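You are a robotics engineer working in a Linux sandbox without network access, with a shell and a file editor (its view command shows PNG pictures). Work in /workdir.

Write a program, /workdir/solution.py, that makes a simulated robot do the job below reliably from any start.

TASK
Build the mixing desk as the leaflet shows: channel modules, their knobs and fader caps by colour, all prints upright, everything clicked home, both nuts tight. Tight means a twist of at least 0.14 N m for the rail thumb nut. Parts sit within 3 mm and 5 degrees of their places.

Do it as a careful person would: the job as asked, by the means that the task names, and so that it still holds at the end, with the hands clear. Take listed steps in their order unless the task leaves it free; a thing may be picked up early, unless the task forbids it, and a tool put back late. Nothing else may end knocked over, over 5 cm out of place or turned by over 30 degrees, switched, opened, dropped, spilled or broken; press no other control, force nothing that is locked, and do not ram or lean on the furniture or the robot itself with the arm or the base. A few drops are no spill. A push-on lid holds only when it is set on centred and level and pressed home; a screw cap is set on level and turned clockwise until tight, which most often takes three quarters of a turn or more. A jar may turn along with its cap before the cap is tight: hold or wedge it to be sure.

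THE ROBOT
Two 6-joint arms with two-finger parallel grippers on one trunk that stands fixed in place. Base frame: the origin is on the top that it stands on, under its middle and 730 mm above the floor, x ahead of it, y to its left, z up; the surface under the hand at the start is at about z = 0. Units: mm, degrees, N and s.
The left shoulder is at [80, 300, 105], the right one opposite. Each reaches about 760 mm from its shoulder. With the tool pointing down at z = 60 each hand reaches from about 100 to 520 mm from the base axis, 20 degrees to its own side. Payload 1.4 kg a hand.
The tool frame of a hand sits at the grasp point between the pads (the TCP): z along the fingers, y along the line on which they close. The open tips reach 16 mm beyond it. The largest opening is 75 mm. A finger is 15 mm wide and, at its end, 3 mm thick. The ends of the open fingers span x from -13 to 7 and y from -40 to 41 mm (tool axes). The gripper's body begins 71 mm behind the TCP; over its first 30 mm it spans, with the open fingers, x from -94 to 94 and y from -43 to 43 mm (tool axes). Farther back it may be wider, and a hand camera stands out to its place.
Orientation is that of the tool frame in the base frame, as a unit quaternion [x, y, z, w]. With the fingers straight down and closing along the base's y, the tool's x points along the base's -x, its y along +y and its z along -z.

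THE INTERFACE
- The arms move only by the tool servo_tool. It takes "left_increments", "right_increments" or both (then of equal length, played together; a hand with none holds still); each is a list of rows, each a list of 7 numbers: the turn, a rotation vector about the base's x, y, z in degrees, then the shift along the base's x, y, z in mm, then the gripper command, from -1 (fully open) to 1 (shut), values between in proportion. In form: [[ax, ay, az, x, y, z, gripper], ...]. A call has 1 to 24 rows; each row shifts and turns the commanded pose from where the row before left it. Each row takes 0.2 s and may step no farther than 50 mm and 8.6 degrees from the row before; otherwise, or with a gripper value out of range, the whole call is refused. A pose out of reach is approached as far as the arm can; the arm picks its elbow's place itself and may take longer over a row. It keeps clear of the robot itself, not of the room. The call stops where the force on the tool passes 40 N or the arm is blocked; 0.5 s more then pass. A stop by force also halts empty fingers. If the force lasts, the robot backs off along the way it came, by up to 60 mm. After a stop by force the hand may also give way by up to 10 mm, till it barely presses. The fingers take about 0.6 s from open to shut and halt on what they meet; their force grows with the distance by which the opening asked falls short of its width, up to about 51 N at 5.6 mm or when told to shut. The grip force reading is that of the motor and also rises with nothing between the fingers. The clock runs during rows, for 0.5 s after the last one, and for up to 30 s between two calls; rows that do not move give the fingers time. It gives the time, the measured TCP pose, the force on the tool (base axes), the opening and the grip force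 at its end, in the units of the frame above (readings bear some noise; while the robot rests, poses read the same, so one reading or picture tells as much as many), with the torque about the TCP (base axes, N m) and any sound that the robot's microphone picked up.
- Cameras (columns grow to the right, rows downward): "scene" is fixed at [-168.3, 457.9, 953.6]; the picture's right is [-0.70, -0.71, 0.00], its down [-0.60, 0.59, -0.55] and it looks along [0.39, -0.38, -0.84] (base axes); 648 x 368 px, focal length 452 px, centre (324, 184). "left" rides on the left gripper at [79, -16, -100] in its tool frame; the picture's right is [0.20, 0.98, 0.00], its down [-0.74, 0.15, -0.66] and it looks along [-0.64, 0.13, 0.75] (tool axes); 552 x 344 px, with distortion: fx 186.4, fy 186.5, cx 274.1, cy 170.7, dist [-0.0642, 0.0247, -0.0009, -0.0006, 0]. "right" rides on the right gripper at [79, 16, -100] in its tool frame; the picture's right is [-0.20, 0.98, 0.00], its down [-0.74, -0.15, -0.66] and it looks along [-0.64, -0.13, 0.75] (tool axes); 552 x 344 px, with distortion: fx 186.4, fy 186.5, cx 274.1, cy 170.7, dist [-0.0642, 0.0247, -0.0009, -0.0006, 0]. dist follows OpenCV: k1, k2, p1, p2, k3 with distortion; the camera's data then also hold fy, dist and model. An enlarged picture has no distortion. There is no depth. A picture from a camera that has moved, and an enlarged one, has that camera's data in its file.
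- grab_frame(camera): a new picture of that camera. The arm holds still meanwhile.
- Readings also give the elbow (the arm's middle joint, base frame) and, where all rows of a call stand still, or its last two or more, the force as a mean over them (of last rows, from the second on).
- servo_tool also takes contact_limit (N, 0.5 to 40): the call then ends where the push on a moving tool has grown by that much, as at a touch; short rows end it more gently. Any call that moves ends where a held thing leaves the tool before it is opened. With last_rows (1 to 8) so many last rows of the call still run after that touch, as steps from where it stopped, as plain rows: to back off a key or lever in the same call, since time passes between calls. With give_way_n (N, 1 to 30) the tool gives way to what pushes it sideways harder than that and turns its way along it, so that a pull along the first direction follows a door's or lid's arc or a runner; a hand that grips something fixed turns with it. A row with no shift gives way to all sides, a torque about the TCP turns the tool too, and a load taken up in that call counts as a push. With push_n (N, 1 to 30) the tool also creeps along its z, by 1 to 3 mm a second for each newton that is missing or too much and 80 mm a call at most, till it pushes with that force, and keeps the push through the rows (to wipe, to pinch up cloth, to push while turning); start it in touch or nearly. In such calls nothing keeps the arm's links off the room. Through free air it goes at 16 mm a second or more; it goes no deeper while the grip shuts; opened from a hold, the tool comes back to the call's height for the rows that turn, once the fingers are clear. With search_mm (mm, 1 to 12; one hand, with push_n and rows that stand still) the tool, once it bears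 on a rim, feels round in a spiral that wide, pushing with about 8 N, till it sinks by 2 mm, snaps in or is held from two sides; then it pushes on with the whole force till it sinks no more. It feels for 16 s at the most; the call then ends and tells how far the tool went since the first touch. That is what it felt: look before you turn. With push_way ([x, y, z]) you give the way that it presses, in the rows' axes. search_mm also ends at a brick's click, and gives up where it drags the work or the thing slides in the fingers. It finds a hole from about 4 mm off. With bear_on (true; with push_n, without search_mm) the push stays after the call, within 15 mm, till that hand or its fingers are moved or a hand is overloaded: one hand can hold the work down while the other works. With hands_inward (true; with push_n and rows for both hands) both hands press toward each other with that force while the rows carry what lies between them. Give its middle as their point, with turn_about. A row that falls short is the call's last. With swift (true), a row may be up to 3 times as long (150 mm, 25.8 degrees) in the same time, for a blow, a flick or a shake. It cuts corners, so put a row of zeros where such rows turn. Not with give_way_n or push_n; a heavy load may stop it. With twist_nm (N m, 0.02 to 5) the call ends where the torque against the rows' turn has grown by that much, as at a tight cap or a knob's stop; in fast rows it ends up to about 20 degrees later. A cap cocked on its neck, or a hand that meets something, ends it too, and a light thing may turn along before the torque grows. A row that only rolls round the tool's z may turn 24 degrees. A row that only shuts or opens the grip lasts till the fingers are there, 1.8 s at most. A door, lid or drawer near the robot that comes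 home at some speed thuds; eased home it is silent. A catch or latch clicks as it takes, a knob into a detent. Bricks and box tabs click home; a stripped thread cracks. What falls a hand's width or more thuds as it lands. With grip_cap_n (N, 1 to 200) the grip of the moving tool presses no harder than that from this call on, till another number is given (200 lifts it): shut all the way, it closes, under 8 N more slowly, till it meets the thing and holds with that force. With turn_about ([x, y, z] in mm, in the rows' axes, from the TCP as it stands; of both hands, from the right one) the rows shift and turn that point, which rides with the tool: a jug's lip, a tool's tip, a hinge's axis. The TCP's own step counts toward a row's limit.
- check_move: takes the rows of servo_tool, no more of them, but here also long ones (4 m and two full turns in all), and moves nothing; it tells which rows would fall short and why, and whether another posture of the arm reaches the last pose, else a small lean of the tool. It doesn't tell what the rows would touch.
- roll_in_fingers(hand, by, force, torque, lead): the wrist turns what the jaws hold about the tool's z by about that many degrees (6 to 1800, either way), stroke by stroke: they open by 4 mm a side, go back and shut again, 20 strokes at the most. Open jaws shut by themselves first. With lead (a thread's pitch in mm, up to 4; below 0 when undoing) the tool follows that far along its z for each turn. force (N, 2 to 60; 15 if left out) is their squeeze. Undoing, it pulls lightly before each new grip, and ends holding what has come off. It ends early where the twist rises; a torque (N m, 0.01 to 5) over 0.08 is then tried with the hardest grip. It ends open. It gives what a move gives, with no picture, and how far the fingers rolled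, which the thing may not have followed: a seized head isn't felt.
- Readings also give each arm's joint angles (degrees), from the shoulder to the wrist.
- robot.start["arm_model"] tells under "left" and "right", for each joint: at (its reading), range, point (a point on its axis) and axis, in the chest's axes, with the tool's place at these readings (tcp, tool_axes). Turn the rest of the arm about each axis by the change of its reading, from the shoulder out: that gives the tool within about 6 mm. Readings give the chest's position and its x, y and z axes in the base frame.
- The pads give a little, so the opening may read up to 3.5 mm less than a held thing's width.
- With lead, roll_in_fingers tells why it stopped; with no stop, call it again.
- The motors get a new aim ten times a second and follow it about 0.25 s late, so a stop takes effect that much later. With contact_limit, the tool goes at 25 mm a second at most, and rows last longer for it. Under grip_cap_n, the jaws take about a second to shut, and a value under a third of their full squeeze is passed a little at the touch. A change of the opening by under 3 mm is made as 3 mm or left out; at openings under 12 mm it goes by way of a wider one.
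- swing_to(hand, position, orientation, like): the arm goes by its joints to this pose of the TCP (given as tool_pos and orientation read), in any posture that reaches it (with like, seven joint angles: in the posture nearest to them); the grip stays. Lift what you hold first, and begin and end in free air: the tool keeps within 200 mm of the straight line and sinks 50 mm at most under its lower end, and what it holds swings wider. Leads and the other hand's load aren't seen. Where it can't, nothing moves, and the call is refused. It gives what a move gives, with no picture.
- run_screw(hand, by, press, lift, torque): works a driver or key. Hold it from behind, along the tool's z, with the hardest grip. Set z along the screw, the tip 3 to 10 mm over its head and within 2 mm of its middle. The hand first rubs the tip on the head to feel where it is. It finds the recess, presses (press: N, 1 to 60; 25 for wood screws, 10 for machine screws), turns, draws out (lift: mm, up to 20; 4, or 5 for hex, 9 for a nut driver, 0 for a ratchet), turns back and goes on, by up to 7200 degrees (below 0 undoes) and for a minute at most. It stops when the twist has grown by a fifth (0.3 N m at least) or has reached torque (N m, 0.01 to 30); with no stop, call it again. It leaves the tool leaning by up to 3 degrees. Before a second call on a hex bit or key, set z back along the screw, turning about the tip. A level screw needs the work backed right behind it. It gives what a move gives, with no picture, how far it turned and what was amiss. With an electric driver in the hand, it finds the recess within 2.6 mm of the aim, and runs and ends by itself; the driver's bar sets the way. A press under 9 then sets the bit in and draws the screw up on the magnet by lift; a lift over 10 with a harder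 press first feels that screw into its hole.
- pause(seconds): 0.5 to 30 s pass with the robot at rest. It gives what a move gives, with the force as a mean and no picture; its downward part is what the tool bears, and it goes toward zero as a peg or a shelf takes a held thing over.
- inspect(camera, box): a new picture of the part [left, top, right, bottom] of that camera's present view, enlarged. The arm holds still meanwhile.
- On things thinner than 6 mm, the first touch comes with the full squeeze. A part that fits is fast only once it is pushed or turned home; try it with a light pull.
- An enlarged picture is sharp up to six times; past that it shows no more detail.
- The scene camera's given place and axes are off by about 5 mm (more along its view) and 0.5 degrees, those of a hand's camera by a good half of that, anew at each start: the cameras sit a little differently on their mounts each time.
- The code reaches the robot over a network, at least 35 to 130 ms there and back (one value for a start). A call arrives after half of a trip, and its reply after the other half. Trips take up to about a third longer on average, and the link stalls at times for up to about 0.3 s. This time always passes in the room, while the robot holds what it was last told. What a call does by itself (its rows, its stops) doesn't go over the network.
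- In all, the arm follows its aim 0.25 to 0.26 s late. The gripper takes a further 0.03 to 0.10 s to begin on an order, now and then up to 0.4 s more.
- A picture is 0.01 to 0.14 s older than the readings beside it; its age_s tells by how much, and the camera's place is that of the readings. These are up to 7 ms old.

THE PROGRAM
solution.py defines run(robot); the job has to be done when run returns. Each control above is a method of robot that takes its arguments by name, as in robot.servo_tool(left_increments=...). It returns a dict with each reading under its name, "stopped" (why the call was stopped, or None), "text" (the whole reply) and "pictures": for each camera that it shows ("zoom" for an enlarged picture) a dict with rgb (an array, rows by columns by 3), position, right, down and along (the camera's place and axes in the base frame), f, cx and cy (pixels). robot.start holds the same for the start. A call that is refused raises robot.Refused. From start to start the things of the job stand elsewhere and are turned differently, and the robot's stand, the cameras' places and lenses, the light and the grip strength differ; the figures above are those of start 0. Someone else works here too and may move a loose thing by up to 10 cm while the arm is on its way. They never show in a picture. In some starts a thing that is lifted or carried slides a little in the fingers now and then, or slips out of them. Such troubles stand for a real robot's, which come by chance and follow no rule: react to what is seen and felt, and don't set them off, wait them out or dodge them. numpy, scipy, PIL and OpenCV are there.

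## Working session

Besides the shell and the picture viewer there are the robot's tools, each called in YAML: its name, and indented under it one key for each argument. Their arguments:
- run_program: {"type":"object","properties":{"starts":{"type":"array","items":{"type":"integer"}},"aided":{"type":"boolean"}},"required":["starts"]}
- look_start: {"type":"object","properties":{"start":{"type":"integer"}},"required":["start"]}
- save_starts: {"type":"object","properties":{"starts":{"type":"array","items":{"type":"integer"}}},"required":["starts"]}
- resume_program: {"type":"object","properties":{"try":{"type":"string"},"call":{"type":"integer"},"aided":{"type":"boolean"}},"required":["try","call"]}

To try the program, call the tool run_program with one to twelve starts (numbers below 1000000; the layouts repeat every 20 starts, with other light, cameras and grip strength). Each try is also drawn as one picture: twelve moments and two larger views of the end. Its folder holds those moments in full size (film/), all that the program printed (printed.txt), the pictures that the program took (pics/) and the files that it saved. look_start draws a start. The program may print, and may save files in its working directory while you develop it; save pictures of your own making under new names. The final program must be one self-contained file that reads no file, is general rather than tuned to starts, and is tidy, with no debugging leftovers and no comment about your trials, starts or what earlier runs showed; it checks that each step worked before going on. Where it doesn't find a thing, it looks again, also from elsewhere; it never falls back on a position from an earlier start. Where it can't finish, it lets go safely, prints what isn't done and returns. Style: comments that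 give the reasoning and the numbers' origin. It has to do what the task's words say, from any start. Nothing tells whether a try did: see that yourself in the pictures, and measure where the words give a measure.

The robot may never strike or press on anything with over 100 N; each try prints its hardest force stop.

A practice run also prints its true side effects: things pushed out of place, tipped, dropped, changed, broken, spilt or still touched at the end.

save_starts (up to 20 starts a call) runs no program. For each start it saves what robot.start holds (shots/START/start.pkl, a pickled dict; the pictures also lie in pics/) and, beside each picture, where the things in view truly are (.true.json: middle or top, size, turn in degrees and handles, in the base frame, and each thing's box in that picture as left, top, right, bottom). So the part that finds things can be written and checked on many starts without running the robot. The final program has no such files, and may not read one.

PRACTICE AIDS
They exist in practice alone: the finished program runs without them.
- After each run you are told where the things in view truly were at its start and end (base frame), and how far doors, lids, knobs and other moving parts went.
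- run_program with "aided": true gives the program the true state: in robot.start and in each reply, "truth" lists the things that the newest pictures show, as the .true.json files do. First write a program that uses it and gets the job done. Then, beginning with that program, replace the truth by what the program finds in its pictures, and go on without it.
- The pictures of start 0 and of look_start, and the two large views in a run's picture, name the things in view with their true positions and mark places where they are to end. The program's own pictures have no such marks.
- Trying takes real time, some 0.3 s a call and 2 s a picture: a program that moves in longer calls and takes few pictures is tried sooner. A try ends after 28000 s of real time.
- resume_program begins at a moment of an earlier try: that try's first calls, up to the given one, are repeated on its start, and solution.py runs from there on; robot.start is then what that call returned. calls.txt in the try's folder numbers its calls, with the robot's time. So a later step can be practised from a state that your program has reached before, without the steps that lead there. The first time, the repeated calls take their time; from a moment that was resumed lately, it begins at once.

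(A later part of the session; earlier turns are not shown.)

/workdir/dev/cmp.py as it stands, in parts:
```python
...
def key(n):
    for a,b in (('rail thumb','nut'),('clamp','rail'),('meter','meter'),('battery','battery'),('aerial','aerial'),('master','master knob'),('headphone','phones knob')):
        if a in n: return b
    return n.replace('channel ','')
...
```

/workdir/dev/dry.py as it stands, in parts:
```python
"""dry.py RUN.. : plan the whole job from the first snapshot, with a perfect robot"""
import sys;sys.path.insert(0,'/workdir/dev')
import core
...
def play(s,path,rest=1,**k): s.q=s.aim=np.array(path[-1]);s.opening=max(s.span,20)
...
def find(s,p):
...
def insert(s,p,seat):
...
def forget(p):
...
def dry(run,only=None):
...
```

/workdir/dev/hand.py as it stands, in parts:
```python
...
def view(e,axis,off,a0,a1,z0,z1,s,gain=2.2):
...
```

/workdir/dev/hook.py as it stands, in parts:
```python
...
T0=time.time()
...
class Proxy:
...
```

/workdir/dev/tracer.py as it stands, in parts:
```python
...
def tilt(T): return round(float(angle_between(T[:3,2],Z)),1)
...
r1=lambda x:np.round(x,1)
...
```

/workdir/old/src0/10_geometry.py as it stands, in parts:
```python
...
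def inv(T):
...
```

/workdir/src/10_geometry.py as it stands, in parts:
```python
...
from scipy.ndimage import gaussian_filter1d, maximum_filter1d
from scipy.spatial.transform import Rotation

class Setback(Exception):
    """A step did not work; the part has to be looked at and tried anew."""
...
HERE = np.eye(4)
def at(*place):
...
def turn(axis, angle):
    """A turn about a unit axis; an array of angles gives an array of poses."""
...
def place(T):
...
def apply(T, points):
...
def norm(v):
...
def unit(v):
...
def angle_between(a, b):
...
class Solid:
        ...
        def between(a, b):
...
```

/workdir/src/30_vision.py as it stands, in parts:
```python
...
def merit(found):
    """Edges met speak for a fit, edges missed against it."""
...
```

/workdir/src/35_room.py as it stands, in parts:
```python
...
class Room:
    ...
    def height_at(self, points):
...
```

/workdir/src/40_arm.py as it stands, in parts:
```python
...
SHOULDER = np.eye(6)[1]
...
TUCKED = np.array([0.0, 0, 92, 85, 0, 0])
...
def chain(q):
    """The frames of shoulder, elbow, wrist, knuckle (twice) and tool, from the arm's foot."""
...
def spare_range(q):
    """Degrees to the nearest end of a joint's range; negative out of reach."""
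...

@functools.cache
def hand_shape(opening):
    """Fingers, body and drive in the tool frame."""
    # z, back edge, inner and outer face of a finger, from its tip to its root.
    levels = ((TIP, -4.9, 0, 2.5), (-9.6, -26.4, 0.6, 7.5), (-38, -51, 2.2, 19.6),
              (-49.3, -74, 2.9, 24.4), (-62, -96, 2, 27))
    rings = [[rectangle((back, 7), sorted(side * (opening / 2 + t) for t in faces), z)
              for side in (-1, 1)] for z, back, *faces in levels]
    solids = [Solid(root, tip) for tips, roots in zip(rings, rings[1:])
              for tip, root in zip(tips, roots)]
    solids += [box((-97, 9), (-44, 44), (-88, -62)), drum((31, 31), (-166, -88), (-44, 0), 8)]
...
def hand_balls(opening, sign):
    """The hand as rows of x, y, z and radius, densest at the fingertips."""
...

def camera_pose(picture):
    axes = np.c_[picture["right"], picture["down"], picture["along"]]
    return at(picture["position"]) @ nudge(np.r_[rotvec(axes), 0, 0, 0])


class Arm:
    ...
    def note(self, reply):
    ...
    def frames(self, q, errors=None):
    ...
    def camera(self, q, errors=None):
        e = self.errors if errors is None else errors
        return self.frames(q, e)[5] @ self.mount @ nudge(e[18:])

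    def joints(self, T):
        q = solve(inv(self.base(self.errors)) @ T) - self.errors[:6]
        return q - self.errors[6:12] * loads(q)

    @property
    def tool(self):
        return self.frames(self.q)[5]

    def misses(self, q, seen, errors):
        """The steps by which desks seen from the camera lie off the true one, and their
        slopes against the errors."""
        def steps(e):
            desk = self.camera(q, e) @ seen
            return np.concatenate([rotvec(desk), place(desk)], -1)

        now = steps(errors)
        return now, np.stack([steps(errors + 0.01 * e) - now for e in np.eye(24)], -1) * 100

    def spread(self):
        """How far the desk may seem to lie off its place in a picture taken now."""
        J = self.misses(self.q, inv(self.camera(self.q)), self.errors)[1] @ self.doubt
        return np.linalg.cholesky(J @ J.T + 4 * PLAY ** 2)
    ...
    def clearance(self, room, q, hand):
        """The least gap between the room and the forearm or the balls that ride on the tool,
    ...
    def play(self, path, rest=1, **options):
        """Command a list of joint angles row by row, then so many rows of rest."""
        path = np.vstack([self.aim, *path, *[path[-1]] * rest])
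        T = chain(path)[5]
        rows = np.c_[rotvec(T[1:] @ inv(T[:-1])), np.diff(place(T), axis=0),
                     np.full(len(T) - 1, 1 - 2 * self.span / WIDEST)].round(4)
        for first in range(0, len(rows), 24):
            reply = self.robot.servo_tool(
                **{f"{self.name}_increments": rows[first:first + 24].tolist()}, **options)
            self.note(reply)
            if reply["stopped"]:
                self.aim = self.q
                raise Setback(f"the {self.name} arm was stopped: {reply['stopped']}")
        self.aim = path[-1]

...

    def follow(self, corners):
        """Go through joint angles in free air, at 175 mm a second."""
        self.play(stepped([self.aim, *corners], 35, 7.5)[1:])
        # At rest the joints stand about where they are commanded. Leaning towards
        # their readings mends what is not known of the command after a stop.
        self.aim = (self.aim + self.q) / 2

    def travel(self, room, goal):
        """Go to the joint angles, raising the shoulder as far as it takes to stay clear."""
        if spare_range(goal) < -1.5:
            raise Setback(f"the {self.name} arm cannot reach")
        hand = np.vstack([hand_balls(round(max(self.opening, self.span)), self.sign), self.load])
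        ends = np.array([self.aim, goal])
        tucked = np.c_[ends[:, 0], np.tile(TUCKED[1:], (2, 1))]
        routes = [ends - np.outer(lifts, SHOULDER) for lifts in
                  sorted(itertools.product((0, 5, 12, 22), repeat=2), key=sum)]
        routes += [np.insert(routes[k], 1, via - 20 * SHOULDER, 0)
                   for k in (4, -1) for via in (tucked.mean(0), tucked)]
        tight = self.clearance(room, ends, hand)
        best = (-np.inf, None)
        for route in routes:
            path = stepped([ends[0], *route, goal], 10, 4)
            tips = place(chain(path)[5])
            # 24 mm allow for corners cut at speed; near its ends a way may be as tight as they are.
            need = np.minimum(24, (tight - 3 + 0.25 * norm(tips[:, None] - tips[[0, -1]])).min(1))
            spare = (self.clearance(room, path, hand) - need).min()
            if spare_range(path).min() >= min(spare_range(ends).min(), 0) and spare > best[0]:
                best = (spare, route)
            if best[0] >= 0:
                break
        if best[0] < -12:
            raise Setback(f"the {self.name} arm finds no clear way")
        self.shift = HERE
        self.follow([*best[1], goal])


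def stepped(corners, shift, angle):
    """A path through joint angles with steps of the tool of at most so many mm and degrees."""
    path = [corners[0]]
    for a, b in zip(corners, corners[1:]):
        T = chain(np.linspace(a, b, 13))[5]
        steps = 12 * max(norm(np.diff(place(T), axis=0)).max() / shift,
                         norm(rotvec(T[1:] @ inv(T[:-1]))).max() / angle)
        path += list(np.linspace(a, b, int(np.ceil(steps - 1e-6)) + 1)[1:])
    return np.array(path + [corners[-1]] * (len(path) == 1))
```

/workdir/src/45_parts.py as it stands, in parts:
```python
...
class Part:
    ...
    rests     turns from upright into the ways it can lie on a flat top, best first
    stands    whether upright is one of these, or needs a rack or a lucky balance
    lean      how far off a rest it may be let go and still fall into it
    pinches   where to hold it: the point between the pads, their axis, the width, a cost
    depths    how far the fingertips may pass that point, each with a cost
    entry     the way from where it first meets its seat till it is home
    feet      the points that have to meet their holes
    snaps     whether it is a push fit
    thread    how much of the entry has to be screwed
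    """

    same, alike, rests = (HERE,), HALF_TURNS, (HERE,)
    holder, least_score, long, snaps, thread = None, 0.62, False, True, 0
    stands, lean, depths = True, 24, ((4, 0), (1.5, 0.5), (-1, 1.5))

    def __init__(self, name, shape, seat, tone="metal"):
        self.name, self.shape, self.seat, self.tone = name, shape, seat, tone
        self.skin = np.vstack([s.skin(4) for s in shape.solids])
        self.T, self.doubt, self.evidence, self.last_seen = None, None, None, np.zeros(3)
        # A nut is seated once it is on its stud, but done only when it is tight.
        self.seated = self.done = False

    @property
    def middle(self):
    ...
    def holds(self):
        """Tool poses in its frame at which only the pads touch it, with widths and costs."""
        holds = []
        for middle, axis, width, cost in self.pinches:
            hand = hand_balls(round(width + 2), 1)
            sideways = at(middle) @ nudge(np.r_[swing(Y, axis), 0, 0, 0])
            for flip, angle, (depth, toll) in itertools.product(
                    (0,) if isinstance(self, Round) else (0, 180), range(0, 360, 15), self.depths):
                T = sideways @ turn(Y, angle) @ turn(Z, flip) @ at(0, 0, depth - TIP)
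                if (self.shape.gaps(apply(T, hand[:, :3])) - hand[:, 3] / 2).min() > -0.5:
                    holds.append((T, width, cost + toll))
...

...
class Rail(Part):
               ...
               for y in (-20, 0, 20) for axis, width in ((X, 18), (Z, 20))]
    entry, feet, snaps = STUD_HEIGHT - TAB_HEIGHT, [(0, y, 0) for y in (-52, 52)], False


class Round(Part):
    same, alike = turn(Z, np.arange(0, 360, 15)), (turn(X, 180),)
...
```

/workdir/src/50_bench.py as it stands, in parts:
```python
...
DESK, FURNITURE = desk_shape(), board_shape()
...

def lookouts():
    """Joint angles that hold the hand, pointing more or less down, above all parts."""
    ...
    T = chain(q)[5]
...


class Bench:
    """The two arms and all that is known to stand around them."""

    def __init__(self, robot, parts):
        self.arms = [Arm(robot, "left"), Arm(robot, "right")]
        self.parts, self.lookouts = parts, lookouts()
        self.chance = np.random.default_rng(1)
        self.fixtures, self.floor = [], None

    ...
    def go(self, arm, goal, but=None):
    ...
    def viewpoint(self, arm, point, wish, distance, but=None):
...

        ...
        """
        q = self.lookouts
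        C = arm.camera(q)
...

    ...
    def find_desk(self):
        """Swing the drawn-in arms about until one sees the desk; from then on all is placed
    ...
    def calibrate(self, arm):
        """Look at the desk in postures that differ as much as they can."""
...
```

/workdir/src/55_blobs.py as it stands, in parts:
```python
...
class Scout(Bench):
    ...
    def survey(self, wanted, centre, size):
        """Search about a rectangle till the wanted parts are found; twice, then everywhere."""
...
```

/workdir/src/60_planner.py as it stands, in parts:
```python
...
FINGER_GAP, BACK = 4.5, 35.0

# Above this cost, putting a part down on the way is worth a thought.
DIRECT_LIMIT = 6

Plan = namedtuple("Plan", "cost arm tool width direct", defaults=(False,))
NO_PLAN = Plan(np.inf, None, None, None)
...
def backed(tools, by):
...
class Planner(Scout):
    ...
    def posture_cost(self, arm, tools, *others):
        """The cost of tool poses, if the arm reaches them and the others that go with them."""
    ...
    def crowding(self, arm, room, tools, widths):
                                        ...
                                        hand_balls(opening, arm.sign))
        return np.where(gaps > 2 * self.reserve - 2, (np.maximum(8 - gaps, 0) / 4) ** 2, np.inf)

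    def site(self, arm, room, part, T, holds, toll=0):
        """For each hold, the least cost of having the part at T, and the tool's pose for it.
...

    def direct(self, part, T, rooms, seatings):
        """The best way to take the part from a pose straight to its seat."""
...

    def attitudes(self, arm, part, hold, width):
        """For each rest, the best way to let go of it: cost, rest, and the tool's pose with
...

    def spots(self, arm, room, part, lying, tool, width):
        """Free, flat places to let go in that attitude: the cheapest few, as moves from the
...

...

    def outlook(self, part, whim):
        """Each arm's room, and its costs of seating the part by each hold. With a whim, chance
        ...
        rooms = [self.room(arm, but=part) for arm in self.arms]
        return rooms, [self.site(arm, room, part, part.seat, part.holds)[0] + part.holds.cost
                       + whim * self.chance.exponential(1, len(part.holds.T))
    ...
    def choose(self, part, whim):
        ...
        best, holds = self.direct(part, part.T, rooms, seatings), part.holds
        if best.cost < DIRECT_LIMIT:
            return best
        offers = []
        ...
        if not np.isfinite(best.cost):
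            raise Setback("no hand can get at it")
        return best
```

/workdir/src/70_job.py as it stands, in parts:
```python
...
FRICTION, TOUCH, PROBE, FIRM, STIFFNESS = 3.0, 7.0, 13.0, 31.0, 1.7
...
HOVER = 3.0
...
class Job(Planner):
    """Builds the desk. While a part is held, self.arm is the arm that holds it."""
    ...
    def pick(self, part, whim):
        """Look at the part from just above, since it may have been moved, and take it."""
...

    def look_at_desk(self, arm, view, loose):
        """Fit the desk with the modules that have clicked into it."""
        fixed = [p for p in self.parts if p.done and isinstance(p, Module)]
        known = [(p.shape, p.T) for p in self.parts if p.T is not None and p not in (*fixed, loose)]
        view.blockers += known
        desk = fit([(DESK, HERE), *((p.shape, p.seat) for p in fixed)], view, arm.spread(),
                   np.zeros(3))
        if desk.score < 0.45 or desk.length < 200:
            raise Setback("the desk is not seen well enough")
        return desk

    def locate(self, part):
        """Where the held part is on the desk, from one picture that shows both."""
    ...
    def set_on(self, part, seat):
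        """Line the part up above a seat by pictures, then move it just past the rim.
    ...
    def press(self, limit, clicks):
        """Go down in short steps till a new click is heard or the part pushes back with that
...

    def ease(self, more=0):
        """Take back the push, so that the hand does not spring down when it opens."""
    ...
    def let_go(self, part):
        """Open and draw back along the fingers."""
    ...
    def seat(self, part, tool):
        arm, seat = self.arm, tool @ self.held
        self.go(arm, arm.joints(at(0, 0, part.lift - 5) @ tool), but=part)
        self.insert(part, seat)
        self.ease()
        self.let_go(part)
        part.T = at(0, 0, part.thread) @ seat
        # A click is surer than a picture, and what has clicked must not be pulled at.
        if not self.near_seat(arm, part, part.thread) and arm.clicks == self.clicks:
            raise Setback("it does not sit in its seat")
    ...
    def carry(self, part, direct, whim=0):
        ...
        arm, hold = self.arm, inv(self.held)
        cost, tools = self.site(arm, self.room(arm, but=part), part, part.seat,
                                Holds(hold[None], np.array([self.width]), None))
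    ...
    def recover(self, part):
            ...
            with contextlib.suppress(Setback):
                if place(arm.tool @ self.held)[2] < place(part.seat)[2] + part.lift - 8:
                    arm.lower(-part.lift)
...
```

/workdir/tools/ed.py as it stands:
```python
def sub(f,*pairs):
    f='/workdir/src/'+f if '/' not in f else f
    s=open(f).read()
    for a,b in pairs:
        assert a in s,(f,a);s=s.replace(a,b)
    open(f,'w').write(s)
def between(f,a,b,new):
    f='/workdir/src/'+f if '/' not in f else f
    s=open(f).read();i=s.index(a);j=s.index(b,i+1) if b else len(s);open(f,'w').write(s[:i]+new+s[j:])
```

```bash
cd /workdir
PYTHONPATH=tools python - <<'E'
from ed import *
sub('src/10_geometry.py',("from scipy.spatial.transform","from scipy.sparse.csgraph import shortest_path\nfrom scipy.spatial.transform"))
between('src/50_bench.py','def lookouts():','class Bench:','')
sub('src/50_bench.py',("self.parts, self.lookouts = parts, lookouts()\n        self.chance = np.random.default_rng(1)","self.parts, self.chance = parts, np.random.default_rng(1)"),("q = self.lookouts","q = lookouts()"))
sub('src/40_arm.py',("def camera_pose(picture):",'''@functools.cache
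def lookouts():
    """Joint angles that hold the hand, pointing more or less down, above all parts."""
    low, high = np.array([[-115, -25, 35, 45, -35, -112], [115, 55, 130, 85, 35, 112]])
    q = np.random.default_rng(0).uniform(low, high, (60000, 6))
    T = chain(q)[5]
    return q[(abs(T[:, 2, 3] - 95) < 55) & (T[:, 2, 2] < -0.72) & (norm(T[:, :2, 3]) > 130)][:6000]


def camera_pose(picture):'''),
('''    def follow(self, corners):
        """Go through joint angles in free air, at 175 mm a second."""
        self.play(stepped([self.aim, *corners], 35, 7.5)[1:])''','''    def follow(self, corners, pace=35):
        """Go through joint angles in free air, by so many mm a row."""
        self.play(stepped([self.aim, *corners], pace, 7.5)[1:])'''))
between('src/40_arm.py','    def travel(self','def stepped(','''    def waypoints(self, ends):
        """The two ends of a way, the same raised or drawn in, and lookouts between them."""
        tucked = np.c_[ends[:, 0], np.tile(TUCKED[1:], (2, 1))]
        detours = norm(lookouts()[:, None] - ends).sum(1)
        stops = np.vstack([*(ends - lift * SHOULDER for lift in (0, 5, 12, 22)),
                           self.joints(at(0, 0, 30) @ self.frames(ends)[5]),
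                           tucked, tucked - 20 * SHOULDER,
                           lookouts()[np.argsort(detours)[:1500:50]]])
        return stops[spare_range(stops) >= min(spare_range(ends).min(), 0)]

    def travel(self, room, goal):
        """Go to the joint angles by the shortest way that stays clear. The legs between
        waypoints are checked only as they come into question."""
        if spare_range(goal) < -1.5:
            raise Setback(f"the {self.name} arm cannot reach")
        hand = np.vstack([hand_balls(round(max(self.opening, self.span)), self.sign), self.load])
        ends = np.array([self.aim, goal])
        tight, tips = self.clearance(room, ends, hand), place(self.frames(ends)[5])
        stops, lack, least = self.waypoints(ends), {}, {}
        cost = norm(stops[:, None] - stops) + 3
        while True:
            before, legs = shortest_path(cost, indices=0, return_predecessors=True)[1], [(1, 1)]
            while legs[0][0]:
                legs.insert(0, (before[legs[0][0]], legs[0][0]))
            legs.pop()
            if set(legs) <= set(lack):
                break
            for leg in set(legs) - set(lack):
                path = stepped(stops[list(leg)], 10, 4)
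                gaps = self.clearance(room, path, hand)
                # 24 mm allow for corners cut at speed; near its ends a way may be as tight as they.
                need = (tight - 3 + norm(place(self.frames(path)[5])[:, None] - tips) / 4).min(1)
                lack[leg], least[leg] = max((np.minimum(need, 24) - gaps).max(), 0), gaps.min()
                cost[leg] += 10 * lack[leg] + 3 * lack[leg] ** 2
        if min(map(least.get, legs)) < min(tight.min() - 5, 2):
            raise Setback(f"the {self.name} arm finds no clear way")
        self.shift = HERE
        self.follow([stops[k] for _, k in legs], 35 if max(map(lack.get, legs)) < 8 else 10)


''')
sub('src/45_parts.py',("range(0, 360, 15), self.depths","range(0, 360, 10), self.depths"),
("""    thread    how much of the entry has to be screwed
""","""    thread    how much of the entry has to be screwed
    slides    how much of the entry it may slide by itself
"""),
("holder, least_score, long, snaps, thread = None, 0.62, False, True, 0","holder, least_score, long, snaps, thread, slides = None, 0.62, False, True, 0, 0"),
("""        self.seated = self.done = False
""","""        self.seated = self.done = False
        self.layovers = 0
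"""),
("""    @property
    def lift(self):
        \"\"\"How far to raise it, to be clear of its seat or of what it lay on.\"\"\"
        return self.entry + 17
""","""    @property
    def goal(self):
        \"\"\"How far the hand has to be able to take it.\"\"\"
        return at(0, 0, self.thread + self.slides) @ self.seat

    @property
    def lift(self):
        \"\"\"How far to raise it, to be clear of its seat or of what it lay on.\"\"\"
        return self.entry - self.thread - self.slides + 15
"""),
("""    entry, feet, snaps = STUD_HEIGHT - TAB_HEIGHT, [(0, y, 0) for y in (-52, 52)], False
""","""    entry, feet, snaps = STUD_HEIGHT - TAB_HEIGHT, [(0, y, 0) for y in (-52, 52)], False
    # The fingertips may meet the modules before it is quite down.
    slides = 7
"""))
sub('src/60_planner.py',
("""# Above this cost, putting a part down on the way is worth a thought.
DIRECT_LIMIT = 6
""","""# Putting a part down on the way costs this much, and as much more each further time.
LAYOVER = 3
"""),
("return np.where(gaps > 2 * self.reserve - 2, (np.maximum(8 - gaps, 0) / 4) ** 2, np.inf)","return np.where(gaps > self.reserve - 2, (np.maximum(8 - gaps, 0) / 4) ** 2, np.inf)"),
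("self.site(arm, room, part, part.seat, part.holds)[0]","self.site(arm, room, part, part.goal, part.holds)[0]"),
("        if best.cost < DIRECT_LIMIT:\n","        if best.cost < LAYOVER * (part.layovers + 1) + 2:\n"))
between('src/60_planner.py','    def spots(self','    def outlook(','''    def onward(self, part, lying, moves, seatings):
        """For each move of a lying part, about what it would then cost to take it to its seat."""
        tools, costs = lying @ np.array(part.same)[:, None] @ part.holds.T, []
        for arm, toll in zip(self.arms, seatings):
            rating = toll + (angle_between(tools[..., :3, 2], -Z) / 25) ** 2
            k = np.unravel_index(np.argsort(rating, None)[:36:3], rating.shape)
            costs.append(self.posture_cost(arm, moves[:, None] @ tools[k]) + toll[k[1]])
        return np.hstack(costs).min(1)

    def spots(self, arm, room, part, lying, tool, width, seatings):
        """Free, flat places to let go in that attitude, as costs and moves from the origin.
        Those come first from which the way on is easy."""
        points = np.mgrid[-280:120:25, -560:561:25, :1].reshape(3, -1).T.astype(float)
        points[:, 2] = room.height_at(points)
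        points = points[(points[:, 2] <= BOARD + 1) & (room.gaps(points + 16 * Z, np.zeros(1)) > 24)]
        moves = np.array([at(point) for point in points])[:, None] @ turn(Z, np.arange(0, 360, 30))
        moves = moves.reshape(-1, 4, 4)
        tools = moves @ tool
        cost = self.posture_cost(arm, tools, backed(tools, BACK), at(0, 0, part.lift) @ tools)
        cost += ((norm((place(moves) - place(arm.stand))[:, :2]) - 330) / 200) ** 2
        best = np.argsort(cost)[:min(np.isfinite(cost).sum(), 1200)]
        onward = np.minimum(self.onward(part, lying, moves[best], seatings), 12)
        # Leave room for the fingers all round, and for a part that tumbles or rolls.
        outline = apply(lying, part.skin)[::5] * (1, 1, 0)
        outline = np.vstack([outline, outline + 14 * unit(outline)])
        for k in best[np.argsort(cost[best] + onward)]:
            if np.ptp(room.height_at(apply(moves[k], outline))) < 1:
                crowding = self.crowding(arm, room, tools[k][None], np.array([width]))[0]
                if np.isfinite(crowding):
                    yield cost[k] + crowding / 4, moves[k]

    def layover(self, arm, part, hold, width, rooms, seatings):
        """Where to put down a part so held that the next hold serves better."""
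        room, best = rooms[self.arms.index(arm)], NO_PLAN
        for cost, lying, tool in sorted(self.attitudes(arm, part, hold, width), key=lambda a: a[0]):
            cost += LAYOVER * (part.layovers + 1)
            spots = self.spots(arm, room, part, lying, tool, width, seatings)
            for more, move in itertools.islice(spots, 0, 16 * (cost < best.cost), 5):
                # Failing a way on to the seat, a lie nearer to upright is a gain.
                if cost + more < best.cost:
                    onward = min(self.direct(part, move @ lying, rooms, seatings).cost,
                                 12 + angle_between(lying[:3, 2], Z) / 6)
                    if cost + more + onward < best.cost:
                        best = Plan(cost + more + onward, arm, move @ tool, width)
        return best

''')
sub('src/70_job.py',("""        arm, seat = self.arm, tool @ self.held
        self.go(arm, arm.joints(at(0, 0, part.lift - 5) @ tool), but=part)""","""        arm, seat = self.arm, part.seat @ inv(part.goal) @ tool @ self.held
        self.go(arm, arm.joints(at(0, 0, part.lift - 3) @ tool), but=part)"""),
("self.room(arm, but=part), part, part.seat,","self.room(arm, but=part), part, part.goal,"),
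("""        self.let_go(part)
        part.forget()
""","""        self.let_go(part)
        part.forget()
        part.layovers += 1
"""),
("place(part.seat)[2] + part.lift - 8","place(part.goal)[2] + part.lift - 8"))
between('src/70_job.py','    def look_at_desk(','    def locate(','''    def look_at_desk(self, arm, view, loose):
        """Fit the desk with the parts whose cards have clicked into it. Where little of it is
        to be made out, the calibration has to do."""
        fixed = [p for p in self.parts if p.done and isinstance(p, (Module, Battery, Meter))]
        view.blockers += [(p.shape, p.T) for p in self.parts
                          if p.T is not None and p not in (*fixed, loose)]
        desk = fit([(DESK, HERE), *((p.shape, p.seat) for p in fixed)], view, arm.spread(),
                   np.zeros(3))
        return desk if merit(desk) > 15 else desk._replace(T=HERE, information=np.zeros((6, 6)))

''')
E
OMP_NUM_THREADS=1 timeout 570 python dev/dry.py all 2>&1 | sed 's/arm finds no clear way/NCW/g; s/no hand can get at it/NH/g; s/ fader//; s/0[0-9][0-9]_start//' | tr -s ' \n' ' ' | sed 's/ \([0-9]* [0-9]*s\) /\n\1 /g'
```

```text
0 19s yellow knob: R6.0/30 S60 green knob: R6.4/28 S60 battery: R8.3/27 PUT 33 L2.3/38 S20 v302 meter: R0.2/10 S10 v203 aerial: R5.6/40 S40 v12
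1 10s battery: R1.6/23 S20 v45 meter: R3.4/0 S0 v324 aerial: R2.6/30 S30 v51
11 15s yellow knob: R6.1/30 S60 battery: R7.8/10 PUT 33 L1.4/34 S10 v293 meter: R0.3/10 S10 v202 aerial: R4.6/40 S40 v12
14 10s battery: R10.4/30 PUT 32 R1.2/33 S0 v148 meter: R5.1/40 S40 v254 aerial: R0.6/10 S10 v249
18 11s battery: R12.5/40 PUT 32 R2.3/34 S10 v228 meter: R0.0/0 S0 v191 aerial: R2.6/30 S30 v50
6 9s battery: R3.6/20 S20 v300 meter: R0.5/10 S10 v145 aerial: R2.6/30 S30 v57
22 11s red knob: R11.9/21 PUT 97 R6.1/30 S60 yellow cap: L6.6/30 S60 battery: R2.6/32 S30 v56 meter: R0.3/10 S10 v200 aerial: R2.8/30 S30 v57
23 12s green module: L12.7/7 PUT 48 R2.9/34 S10 blue knob: R11.3/25 PUT 97 R6.1/30 S60 battery: R1.5/22 S20 v46 meter: R0.0/0 S0 v194 aerial: R2.6/30 S30 v65
25 16s battery: R13.6/0 PUT 41 L2.6/13 S20 v356 meter: R0.4/10 S10 v193 aerial: R5.3/40 S40 v14
27 15s green knob: L9.1/0 PUT 89 L6.1/30 S60 red cap: L4.9/7 PUT 7 L0.0/0 S0 battery: R3.9/30 S30 v63 meter: R3.6/27 S50 v388 aerial: L6.0/50 S50 v144
28 14s green module: L13.2/4 PUT 48 L4.1/38 S20 yellow knob: R10.7/20 PUT 24 R0.2/0 S0 battery: R1.0/13 S20 v42 meter: R0.0/0 S0 v186 aerial: R2.5/30 S30 v59
29 15s green module: L11.5/9 PUT 48 L2.3/32 S0 red knob: R6.8/30 S60 battery: R9.4/20 PUT 32 L1.2/33 S0 v174 meter: R2.3/30 S30 v319 aerial: L4.3/40 S40 v155
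32 13s yellow cap: L6.9/30 S60 battery: R4.3/30 S30 v56 meter: R0.3/10 S10 v351 aerial: L6.0/50 S50 v146
33 12s battery: R7.7/51 S40 v96 meter: R2.0/30 S30 v273 aerial: R6.3/40 S40 v12
35 10s battery: R13.8/10 PUT 40 R2.6/38 S20 v45 meter: R0.0/0 S0 v194 aerial: R2.5/30 S30 v60
36 13s red knob: R12.1/20 PUT 97 R6.1/30 S60 battery: R14.6/20 PUT 40 R2.6/38 S20 v41 meter: R1.2/23 S0 v307 aerial: R2.5/30 S30 v58
44 17s rail: L14.9/0 PUT 32 L0.6/10 S10 green knob: R15.1/30 PUT 106 L6.1/30 S60 battery: R11.8/20 PUT 33 L2.8/34 S10 v161 meter: R0.2/10 S10 v204 aerial: R6.6/50 S50 v16 
```

```bash
cd /workdir; PYTHONPATH=tools python - <<'E'
from ed import *
sub('src/60_planner.py',
("""    def direct(self, part""",'''    def seating(self, arm, room, part, holds):
        """The same for its seat. There a leaning hand pushes less truly, and the camera should
        have a quarter of the desk in the half of its picture that the hand leaves free."""
        tools = part.goal @ np.array(part.same)[:, None] @ holds.T
        x, y, z = np.moveaxis(apply(inv(tools @ arm.mount), DESK_TOP[::7]), -1, 0)
        shown = ((abs(x) < 1.3 * z) & (-0.9 * z < y) & (y < 0.2 * z)).mean(-1)
        steep = np.maximum(angle_between(tools[..., :3, 2], -Z) - 30, 0)
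        toll = 2 * np.maximum(1 - 4 * shown, 0) + (steep / 13) ** 2
        return self.site(arm, room, part, part.goal, holds, toll)

    def direct(self, part'''),
("self.site(arm, room, part, part.goal, part.holds)[0]","self.seating(arm, room, part, part.holds)[0]"),
("onward = np.minimum(self.onward(part, lying, moves[best], seatings), 12)","onward = np.minimum(self.onward(part, lying, moves[best], seatings), DEAD_END)"),
("12 + angle_between(lying[:3, 2], Z) / 6)","DEAD_END + angle_between(lying[:3, 2], Z) / 6)"),
("""LAYOVER = 3
""","""LAYOVER = 3
# The cost taken for a lie from which no hold leads straight to the seat.
DEAD_END = 18
"""))
sub('src/70_job.py',("""self.site(arm, self.room(arm, but=part), part, part.goal,
                                Holds(""","""self.seating(arm, self.room(arm, but=part), part,
                                   Holds("""),
("""    def ease(self, more=0):""",'''    def rub(self, radius):
        """Keep up the push and circle outwards, so that a part on a rim drops into its hole."""
        arm, share = self.arm, np.r_[0:1:22j, 0]
        offsets = radius * np.sqrt(share)[:, None] * turn(Z, 50 * np.arange(23))[:, :3, 0]
        q = arm.joints(np.array([at(offset) @ arm.tool for offset in offsets]))
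        arm.play(arm.aim + q[1:] - q[0])

    def ease(self, more=0):'''))
E
cat > solution.py <<'E'
import sys;sys.path.insert(0,'/workdir/dev')
from tracer import *
def run(robot):
    s=Job(Proxy(robot));s.find_desk();s.calibrate(s.arms[0]);s.calibrate(s.arms[1])
    p=[x for x in s.parts if x.name=='phones knob'][0]
    s.survey([p,s.parts[-3]],np.array([-40,-250,0.]),(60,100));s.find(p)
    s.pick(p,0);arm=s.arm
    cost,tools=s.seating(arm,s.room(arm,but=p),p,Holds(inv(s.held)[None],np.array([s.width]),None))
    seat=tools[0]@s.held;s.go(arm,arm.joints(at(0,0,p.lift)@tools[0]),but=p);rim=place(seat)[2]+p.entry
    rng=np.random.default_rng(int(time.time()*1000)%1000);out=open('exp.txt','w',buffering=1)
    for k,(how,r) in enumerate([('rub',2.5),('rub',4),('rub',6)]*7+[('search',3)]*6):
        if time.time()-T0>1000: break
        off=1.6*turn(Z,rng.uniform(0,360))[:3,0];c=arm.clicks
        s.set_on(p,at(off)@seat);s.press(TOUCH-1,c);T,_=s.locate(p);a=place(T)-place(seat);f0=arm.force.copy();t0=place(arm.tool);txt=''
        if place(T)[2]>rim-2.5:
            if how=='rub': s.rub(r)
            else:
                rep=arm.robot.servo_tool(**{arm.name+'_increments':[[0,0,0,0,0,0,1]]*2},search_mm=r,push_n=7,push_way=[0,0,-1]);arm.note(rep);txt=' | '.join(l for l in rep['text'].splitlines() if not l.startswith(('left_','right_','chest','time')))[:300]
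            f1=arm.force.copy();d=place(arm.tool)-t0;s.press(TOUCH-1,c);T,_=s.locate(p)
            print(how,r,'IN' if place(T)[2]<rim-2.5 else 'out','from',r1(a),'to',r1(place(T)-place(seat)),'tilt',tilt(T),'F',f0[2].round(),f1.round(),'moved',r1(d),'click',arm.clicks-c,txt,file=out)
        else: print(how,r,'already',r1(a),file=out)
        try: s.ease(rim+HOVER-place(T)[2])
        except Setback as e: print(e,file=out)
        if arm.opening<15: break
E
(OMP_NUM_THREADS=1 nice timeout 1500 python dev/dry.py all > /tmp/dry.txt 2>&1 &)
```

```text
(no output)
```

run_program:
  starts: [29,33,26]

```text
start 29: the program ran to its end; ended at 440 s after 394 calls; force stops 0; side effects: desk phones is still touched; picture: runs/025_start29/film.png
truly, at the start (base frame, mm): module clamp rail middle [193.0, 60.0, 10.0], turned -87.0 degrees; red channel module middle [429.0, 446.0, 34.0], turned -90.0 degrees; red channel knob middle [193.0, -121.0, 9.0], turned 94.0 degrees; red fader cap middle [322.0, 308.0, 18.0], turned 113.0 degrees; green channel module middle [407.0, 544.0, 25.0], turned 90.0 degrees; yellow channel module middle [429.0, 324.0, 34.0], turned -90.0 degrees; green channel knob middle [260.0, -51.0, 19.0], turned -67.0 degrees; green fader cap middle [308.0, 394.0, 18.0], turned -21.0 degrees; yellow fader cap middle [199.0, 466.0, 14.0], turned 43.0 degrees; blue channel module middle [429.0, 385.0, 34.0], turned -90.0 degrees; blue channel knob middle [228.0, -149.0, 19.0], turned 101.0 degrees; blue fader cap middle [229.0, 415.0, 18.0], turned 38.0 degrees; yellow channel knob middle [239.0, -198.0, 19.0], turned -88.0 degrees; rail thumb nut middle [403.0, -75.0, 18.0], turned -90.0 degrees; rail thumb nut middle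 [380.0, -115.0, 18.0], turned -83.0 degrees; level meter module middle [483.0, -83.0, 29.0], turned -90.0 degrees
truly, at the end (base frame, mm): module clamp rail middle [193.0, 60.0, 10.0], turned -87.0 degrees; red channel module middle [429.0, 446.0, 34.0], turned -90.0 degrees; red channel knob middle [193.0, -121.0, 9.0], turned 94.0 degrees; red fader cap middle [322.0, 308.0, 18.0], turned 113.0 degrees; green channel module middle [408.0, 546.0, 24.0], turned 90.0 degrees; yellow channel module middle [429.0, 324.0, 34.0], turned -90.0 degrees; green channel knob middle [260.0, -51.0, 19.0], turned -67.0 degrees; green fader cap middle [308.0, 394.0, 18.0], turned -21.0 degrees; yellow fader cap middle [198.0, 466.0, 13.0], turned 39.0 degrees; blue channel module middle [429.0, 385.0, 34.0], turned -90.0 degrees; blue channel knob middle [228.0, -149.0, 19.0], turned 101.0 degrees; blue fader cap middle [229.0, 415.0, 18.0], turned 38.0 degrees; yellow channel knob middle [239.0, -198.0, 19.0], turned -88.0 degrees; rail thumb nut middle [403.0, -75.0, 18.0], turned -90.0 degrees; rail thumb nut middle [380.0, -115.0, 18.0], turned -83.0 degrees; level meter module middle [483.0, -83.0, 29.0], turned -90.0 degrees

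start 33: the program ran to its end; ended at 454 s after 397 calls; force stops 0; side effects: desk phones is still touched; picture: runs/025_start33/film.png
truly, at the start (base frame, mm): module clamp rail middle [183.0, 52.0, 17.0], turned 59.0 degrees; red channel module middle [429.0, 346.0, 34.0], turned -90.0 degrees; red fader cap middle [281.0, 229.0, 18.0], turned -146.0 degrees; green channel module middle [429.0, 407.0, 34.0], turned -90.0 degrees; yellow channel module middle [429.0, 224.0, 34.0], turned -90.0 degrees; green channel knob middle [241.0, -111.0, 19.0], turned 179.0 degrees; green fader cap middle [239.0, 263.0, 18.0], turned 121.0 degrees; yellow fader cap middle [190.0, 370.0, 8.0], turned 163.0 degrees; blue channel module middle [429.0, 285.0, 34.0], turned -90.0 degrees; blue channel knob middle [236.0, -257.0, 19.0], turned 134.0 degrees; blue fader cap middle [240.0, 316.0, 18.0], turned -39.0 degrees; yellow channel knob middle [245.0, -295.0, 19.0], turned 100.0 degrees; rail thumb nut middle [423.0, -161.0, 18.0], turned -57.0 degrees; rail thumb nut middle [446.0, -246.0, 18.0], turned 179.0 degrees; level meter module middle [533.0, -196.0, 27.0], turned -179.0 degrees; plug-in battery pack middle [542.0, -351.0, 16.0], turned -176.0 degrees
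truly, at the end (base frame, mm): module clamp rail middle [183.0, 52.0, 17.0], turned 59.0 degrees; red channel module middle [429.0, 346.0, 34.0], turned -90.0 degrees; red channel knob middle [262.0, -219.0, 19.0], turned -86.0 degrees; red fader cap middle [281.0, 229.0, 18.0], turned -146.0 degrees; green channel module middle [429.0, 407.0, 34.0], turned -90.0 degrees; yellow channel module middle [429.0, 224.0, 34.0], turned -90.0 degrees; green channel knob middle [241.0, -111.0, 19.0], turned 179.0 degrees; green fader cap middle [239.0, 263.0, 18.0], turned 121.0 degrees; yellow fader cap middle [190.0, 370.0, 8.0], turned 163.0 degrees; blue channel module middle [429.0, 285.0, 34.0], turned -90.0 degrees; blue channel knob middle [236.0, -257.0, 19.0], turned 134.0 degrees; blue fader cap middle [240.0, 316.0, 18.0], turned -39.0 degrees; yellow channel knob middle [245.0, -295.0, 19.0], turned 100.0 degrees; rail thumb nut middle [423.0, -161.0, 18.0], turned -57.0 degrees; rail thumb nut middle [446.0, -246.0, 18.0], turned 179.0 degrees; level meter module middle [533.0, -196.0, 27.0], turned -179.0 degrees

start 26: the program ran to its end; ended at 449 s after 375 calls; force stops 0; side effects: desk phones is still touched; picture: runs/025_start26/film.png
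truly, at the start (base frame, mm): module clamp rail middle [162.0, -61.0, 16.0], turned -43.0 degrees; red channel module middle [429.0, 246.0, 34.0], turned -90.0 degrees; red channel knob middle [231.0, -308.0, 19.0], turned -78.0 degrees; red fader cap middle [189.0, 156.0, 8.0], turned 7.0 degrees; green channel module middle [429.0, 307.0, 34.0], turned -90.0 degrees; yellow channel module middle [429.0, 124.0, 34.0], turned -90.0 degrees; green fader cap middle [319.0, 187.0, 18.0], turned 85.0 degrees; yellow fader cap middle [319.0, 322.0, 18.0], turned 51.0 degrees; blue channel module middle [429.0, 185.0, 34.0], turned -90.0 degrees; blue channel knob middle [273.0, -360.0, 19.0], turned -90.0 degrees; blue fader cap middle [256.0, 249.0, 18.0], turned -27.0 degrees; yellow channel knob middle [223.0, -395.0, 19.0], turned 41.0 degrees; rail thumb nut middle [429.0, -272.0, 18.0], turned -176.0 degrees; rail thumb nut middle [426.0, -361.0, 18.0], turned 29.0 degrees; level meter module middle [496.0, -275.0, 29.0], turned -55.0 degrees; plug-in battery pack middle [557.0, -390.0, 29.0], turned -65.0 degrees
truly, at the end (base frame, mm): module clamp rail middle [162.0, -61.0, 16.0], turned -43.0 degrees; red channel module middle [429.0, 246.0, 34.0], turned -90.0 degrees; red channel knob middle [231.0, -308.0, 19.0], turned -78.0 degrees; red fader cap middle [189.0, 156.0, 8.0], turned 7.0 degrees; green channel module middle [429.0, 307.0, 34.0], turned -90.0 degrees; yellow channel module middle [429.0, 124.0, 34.0], turned -90.0 degrees; green channel knob middle [235.0, -191.0, 19.0], turned -5.0 degrees; green fader cap middle [319.0, 187.0, 18.0], turned 85.0 degrees; yellow fader cap middle [319.0, 322.0, 18.0], turned 51.0 degrees; blue channel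 module middle [429.0, 185.0, 34.0], turned -90.0 degrees; blue channel knob middle [273.0, -360.0, 19.0], turned -90.0 degrees; blue fader cap middle [256.0, 249.0, 18.0], turned -27.0 degrees; yellow channel knob middle [223.0, -395.0, 19.0], turned 41.0 degrees; rail thumb nut middle [429.0, -272.0, 18.0], turned -176.0 degrees; rail thumb nut middle [426.0, -361.0, 18.0], turned 29.0 degrees; level meter module middle [496.0, -275.0, 29.0], turned -55.0 degrees
```

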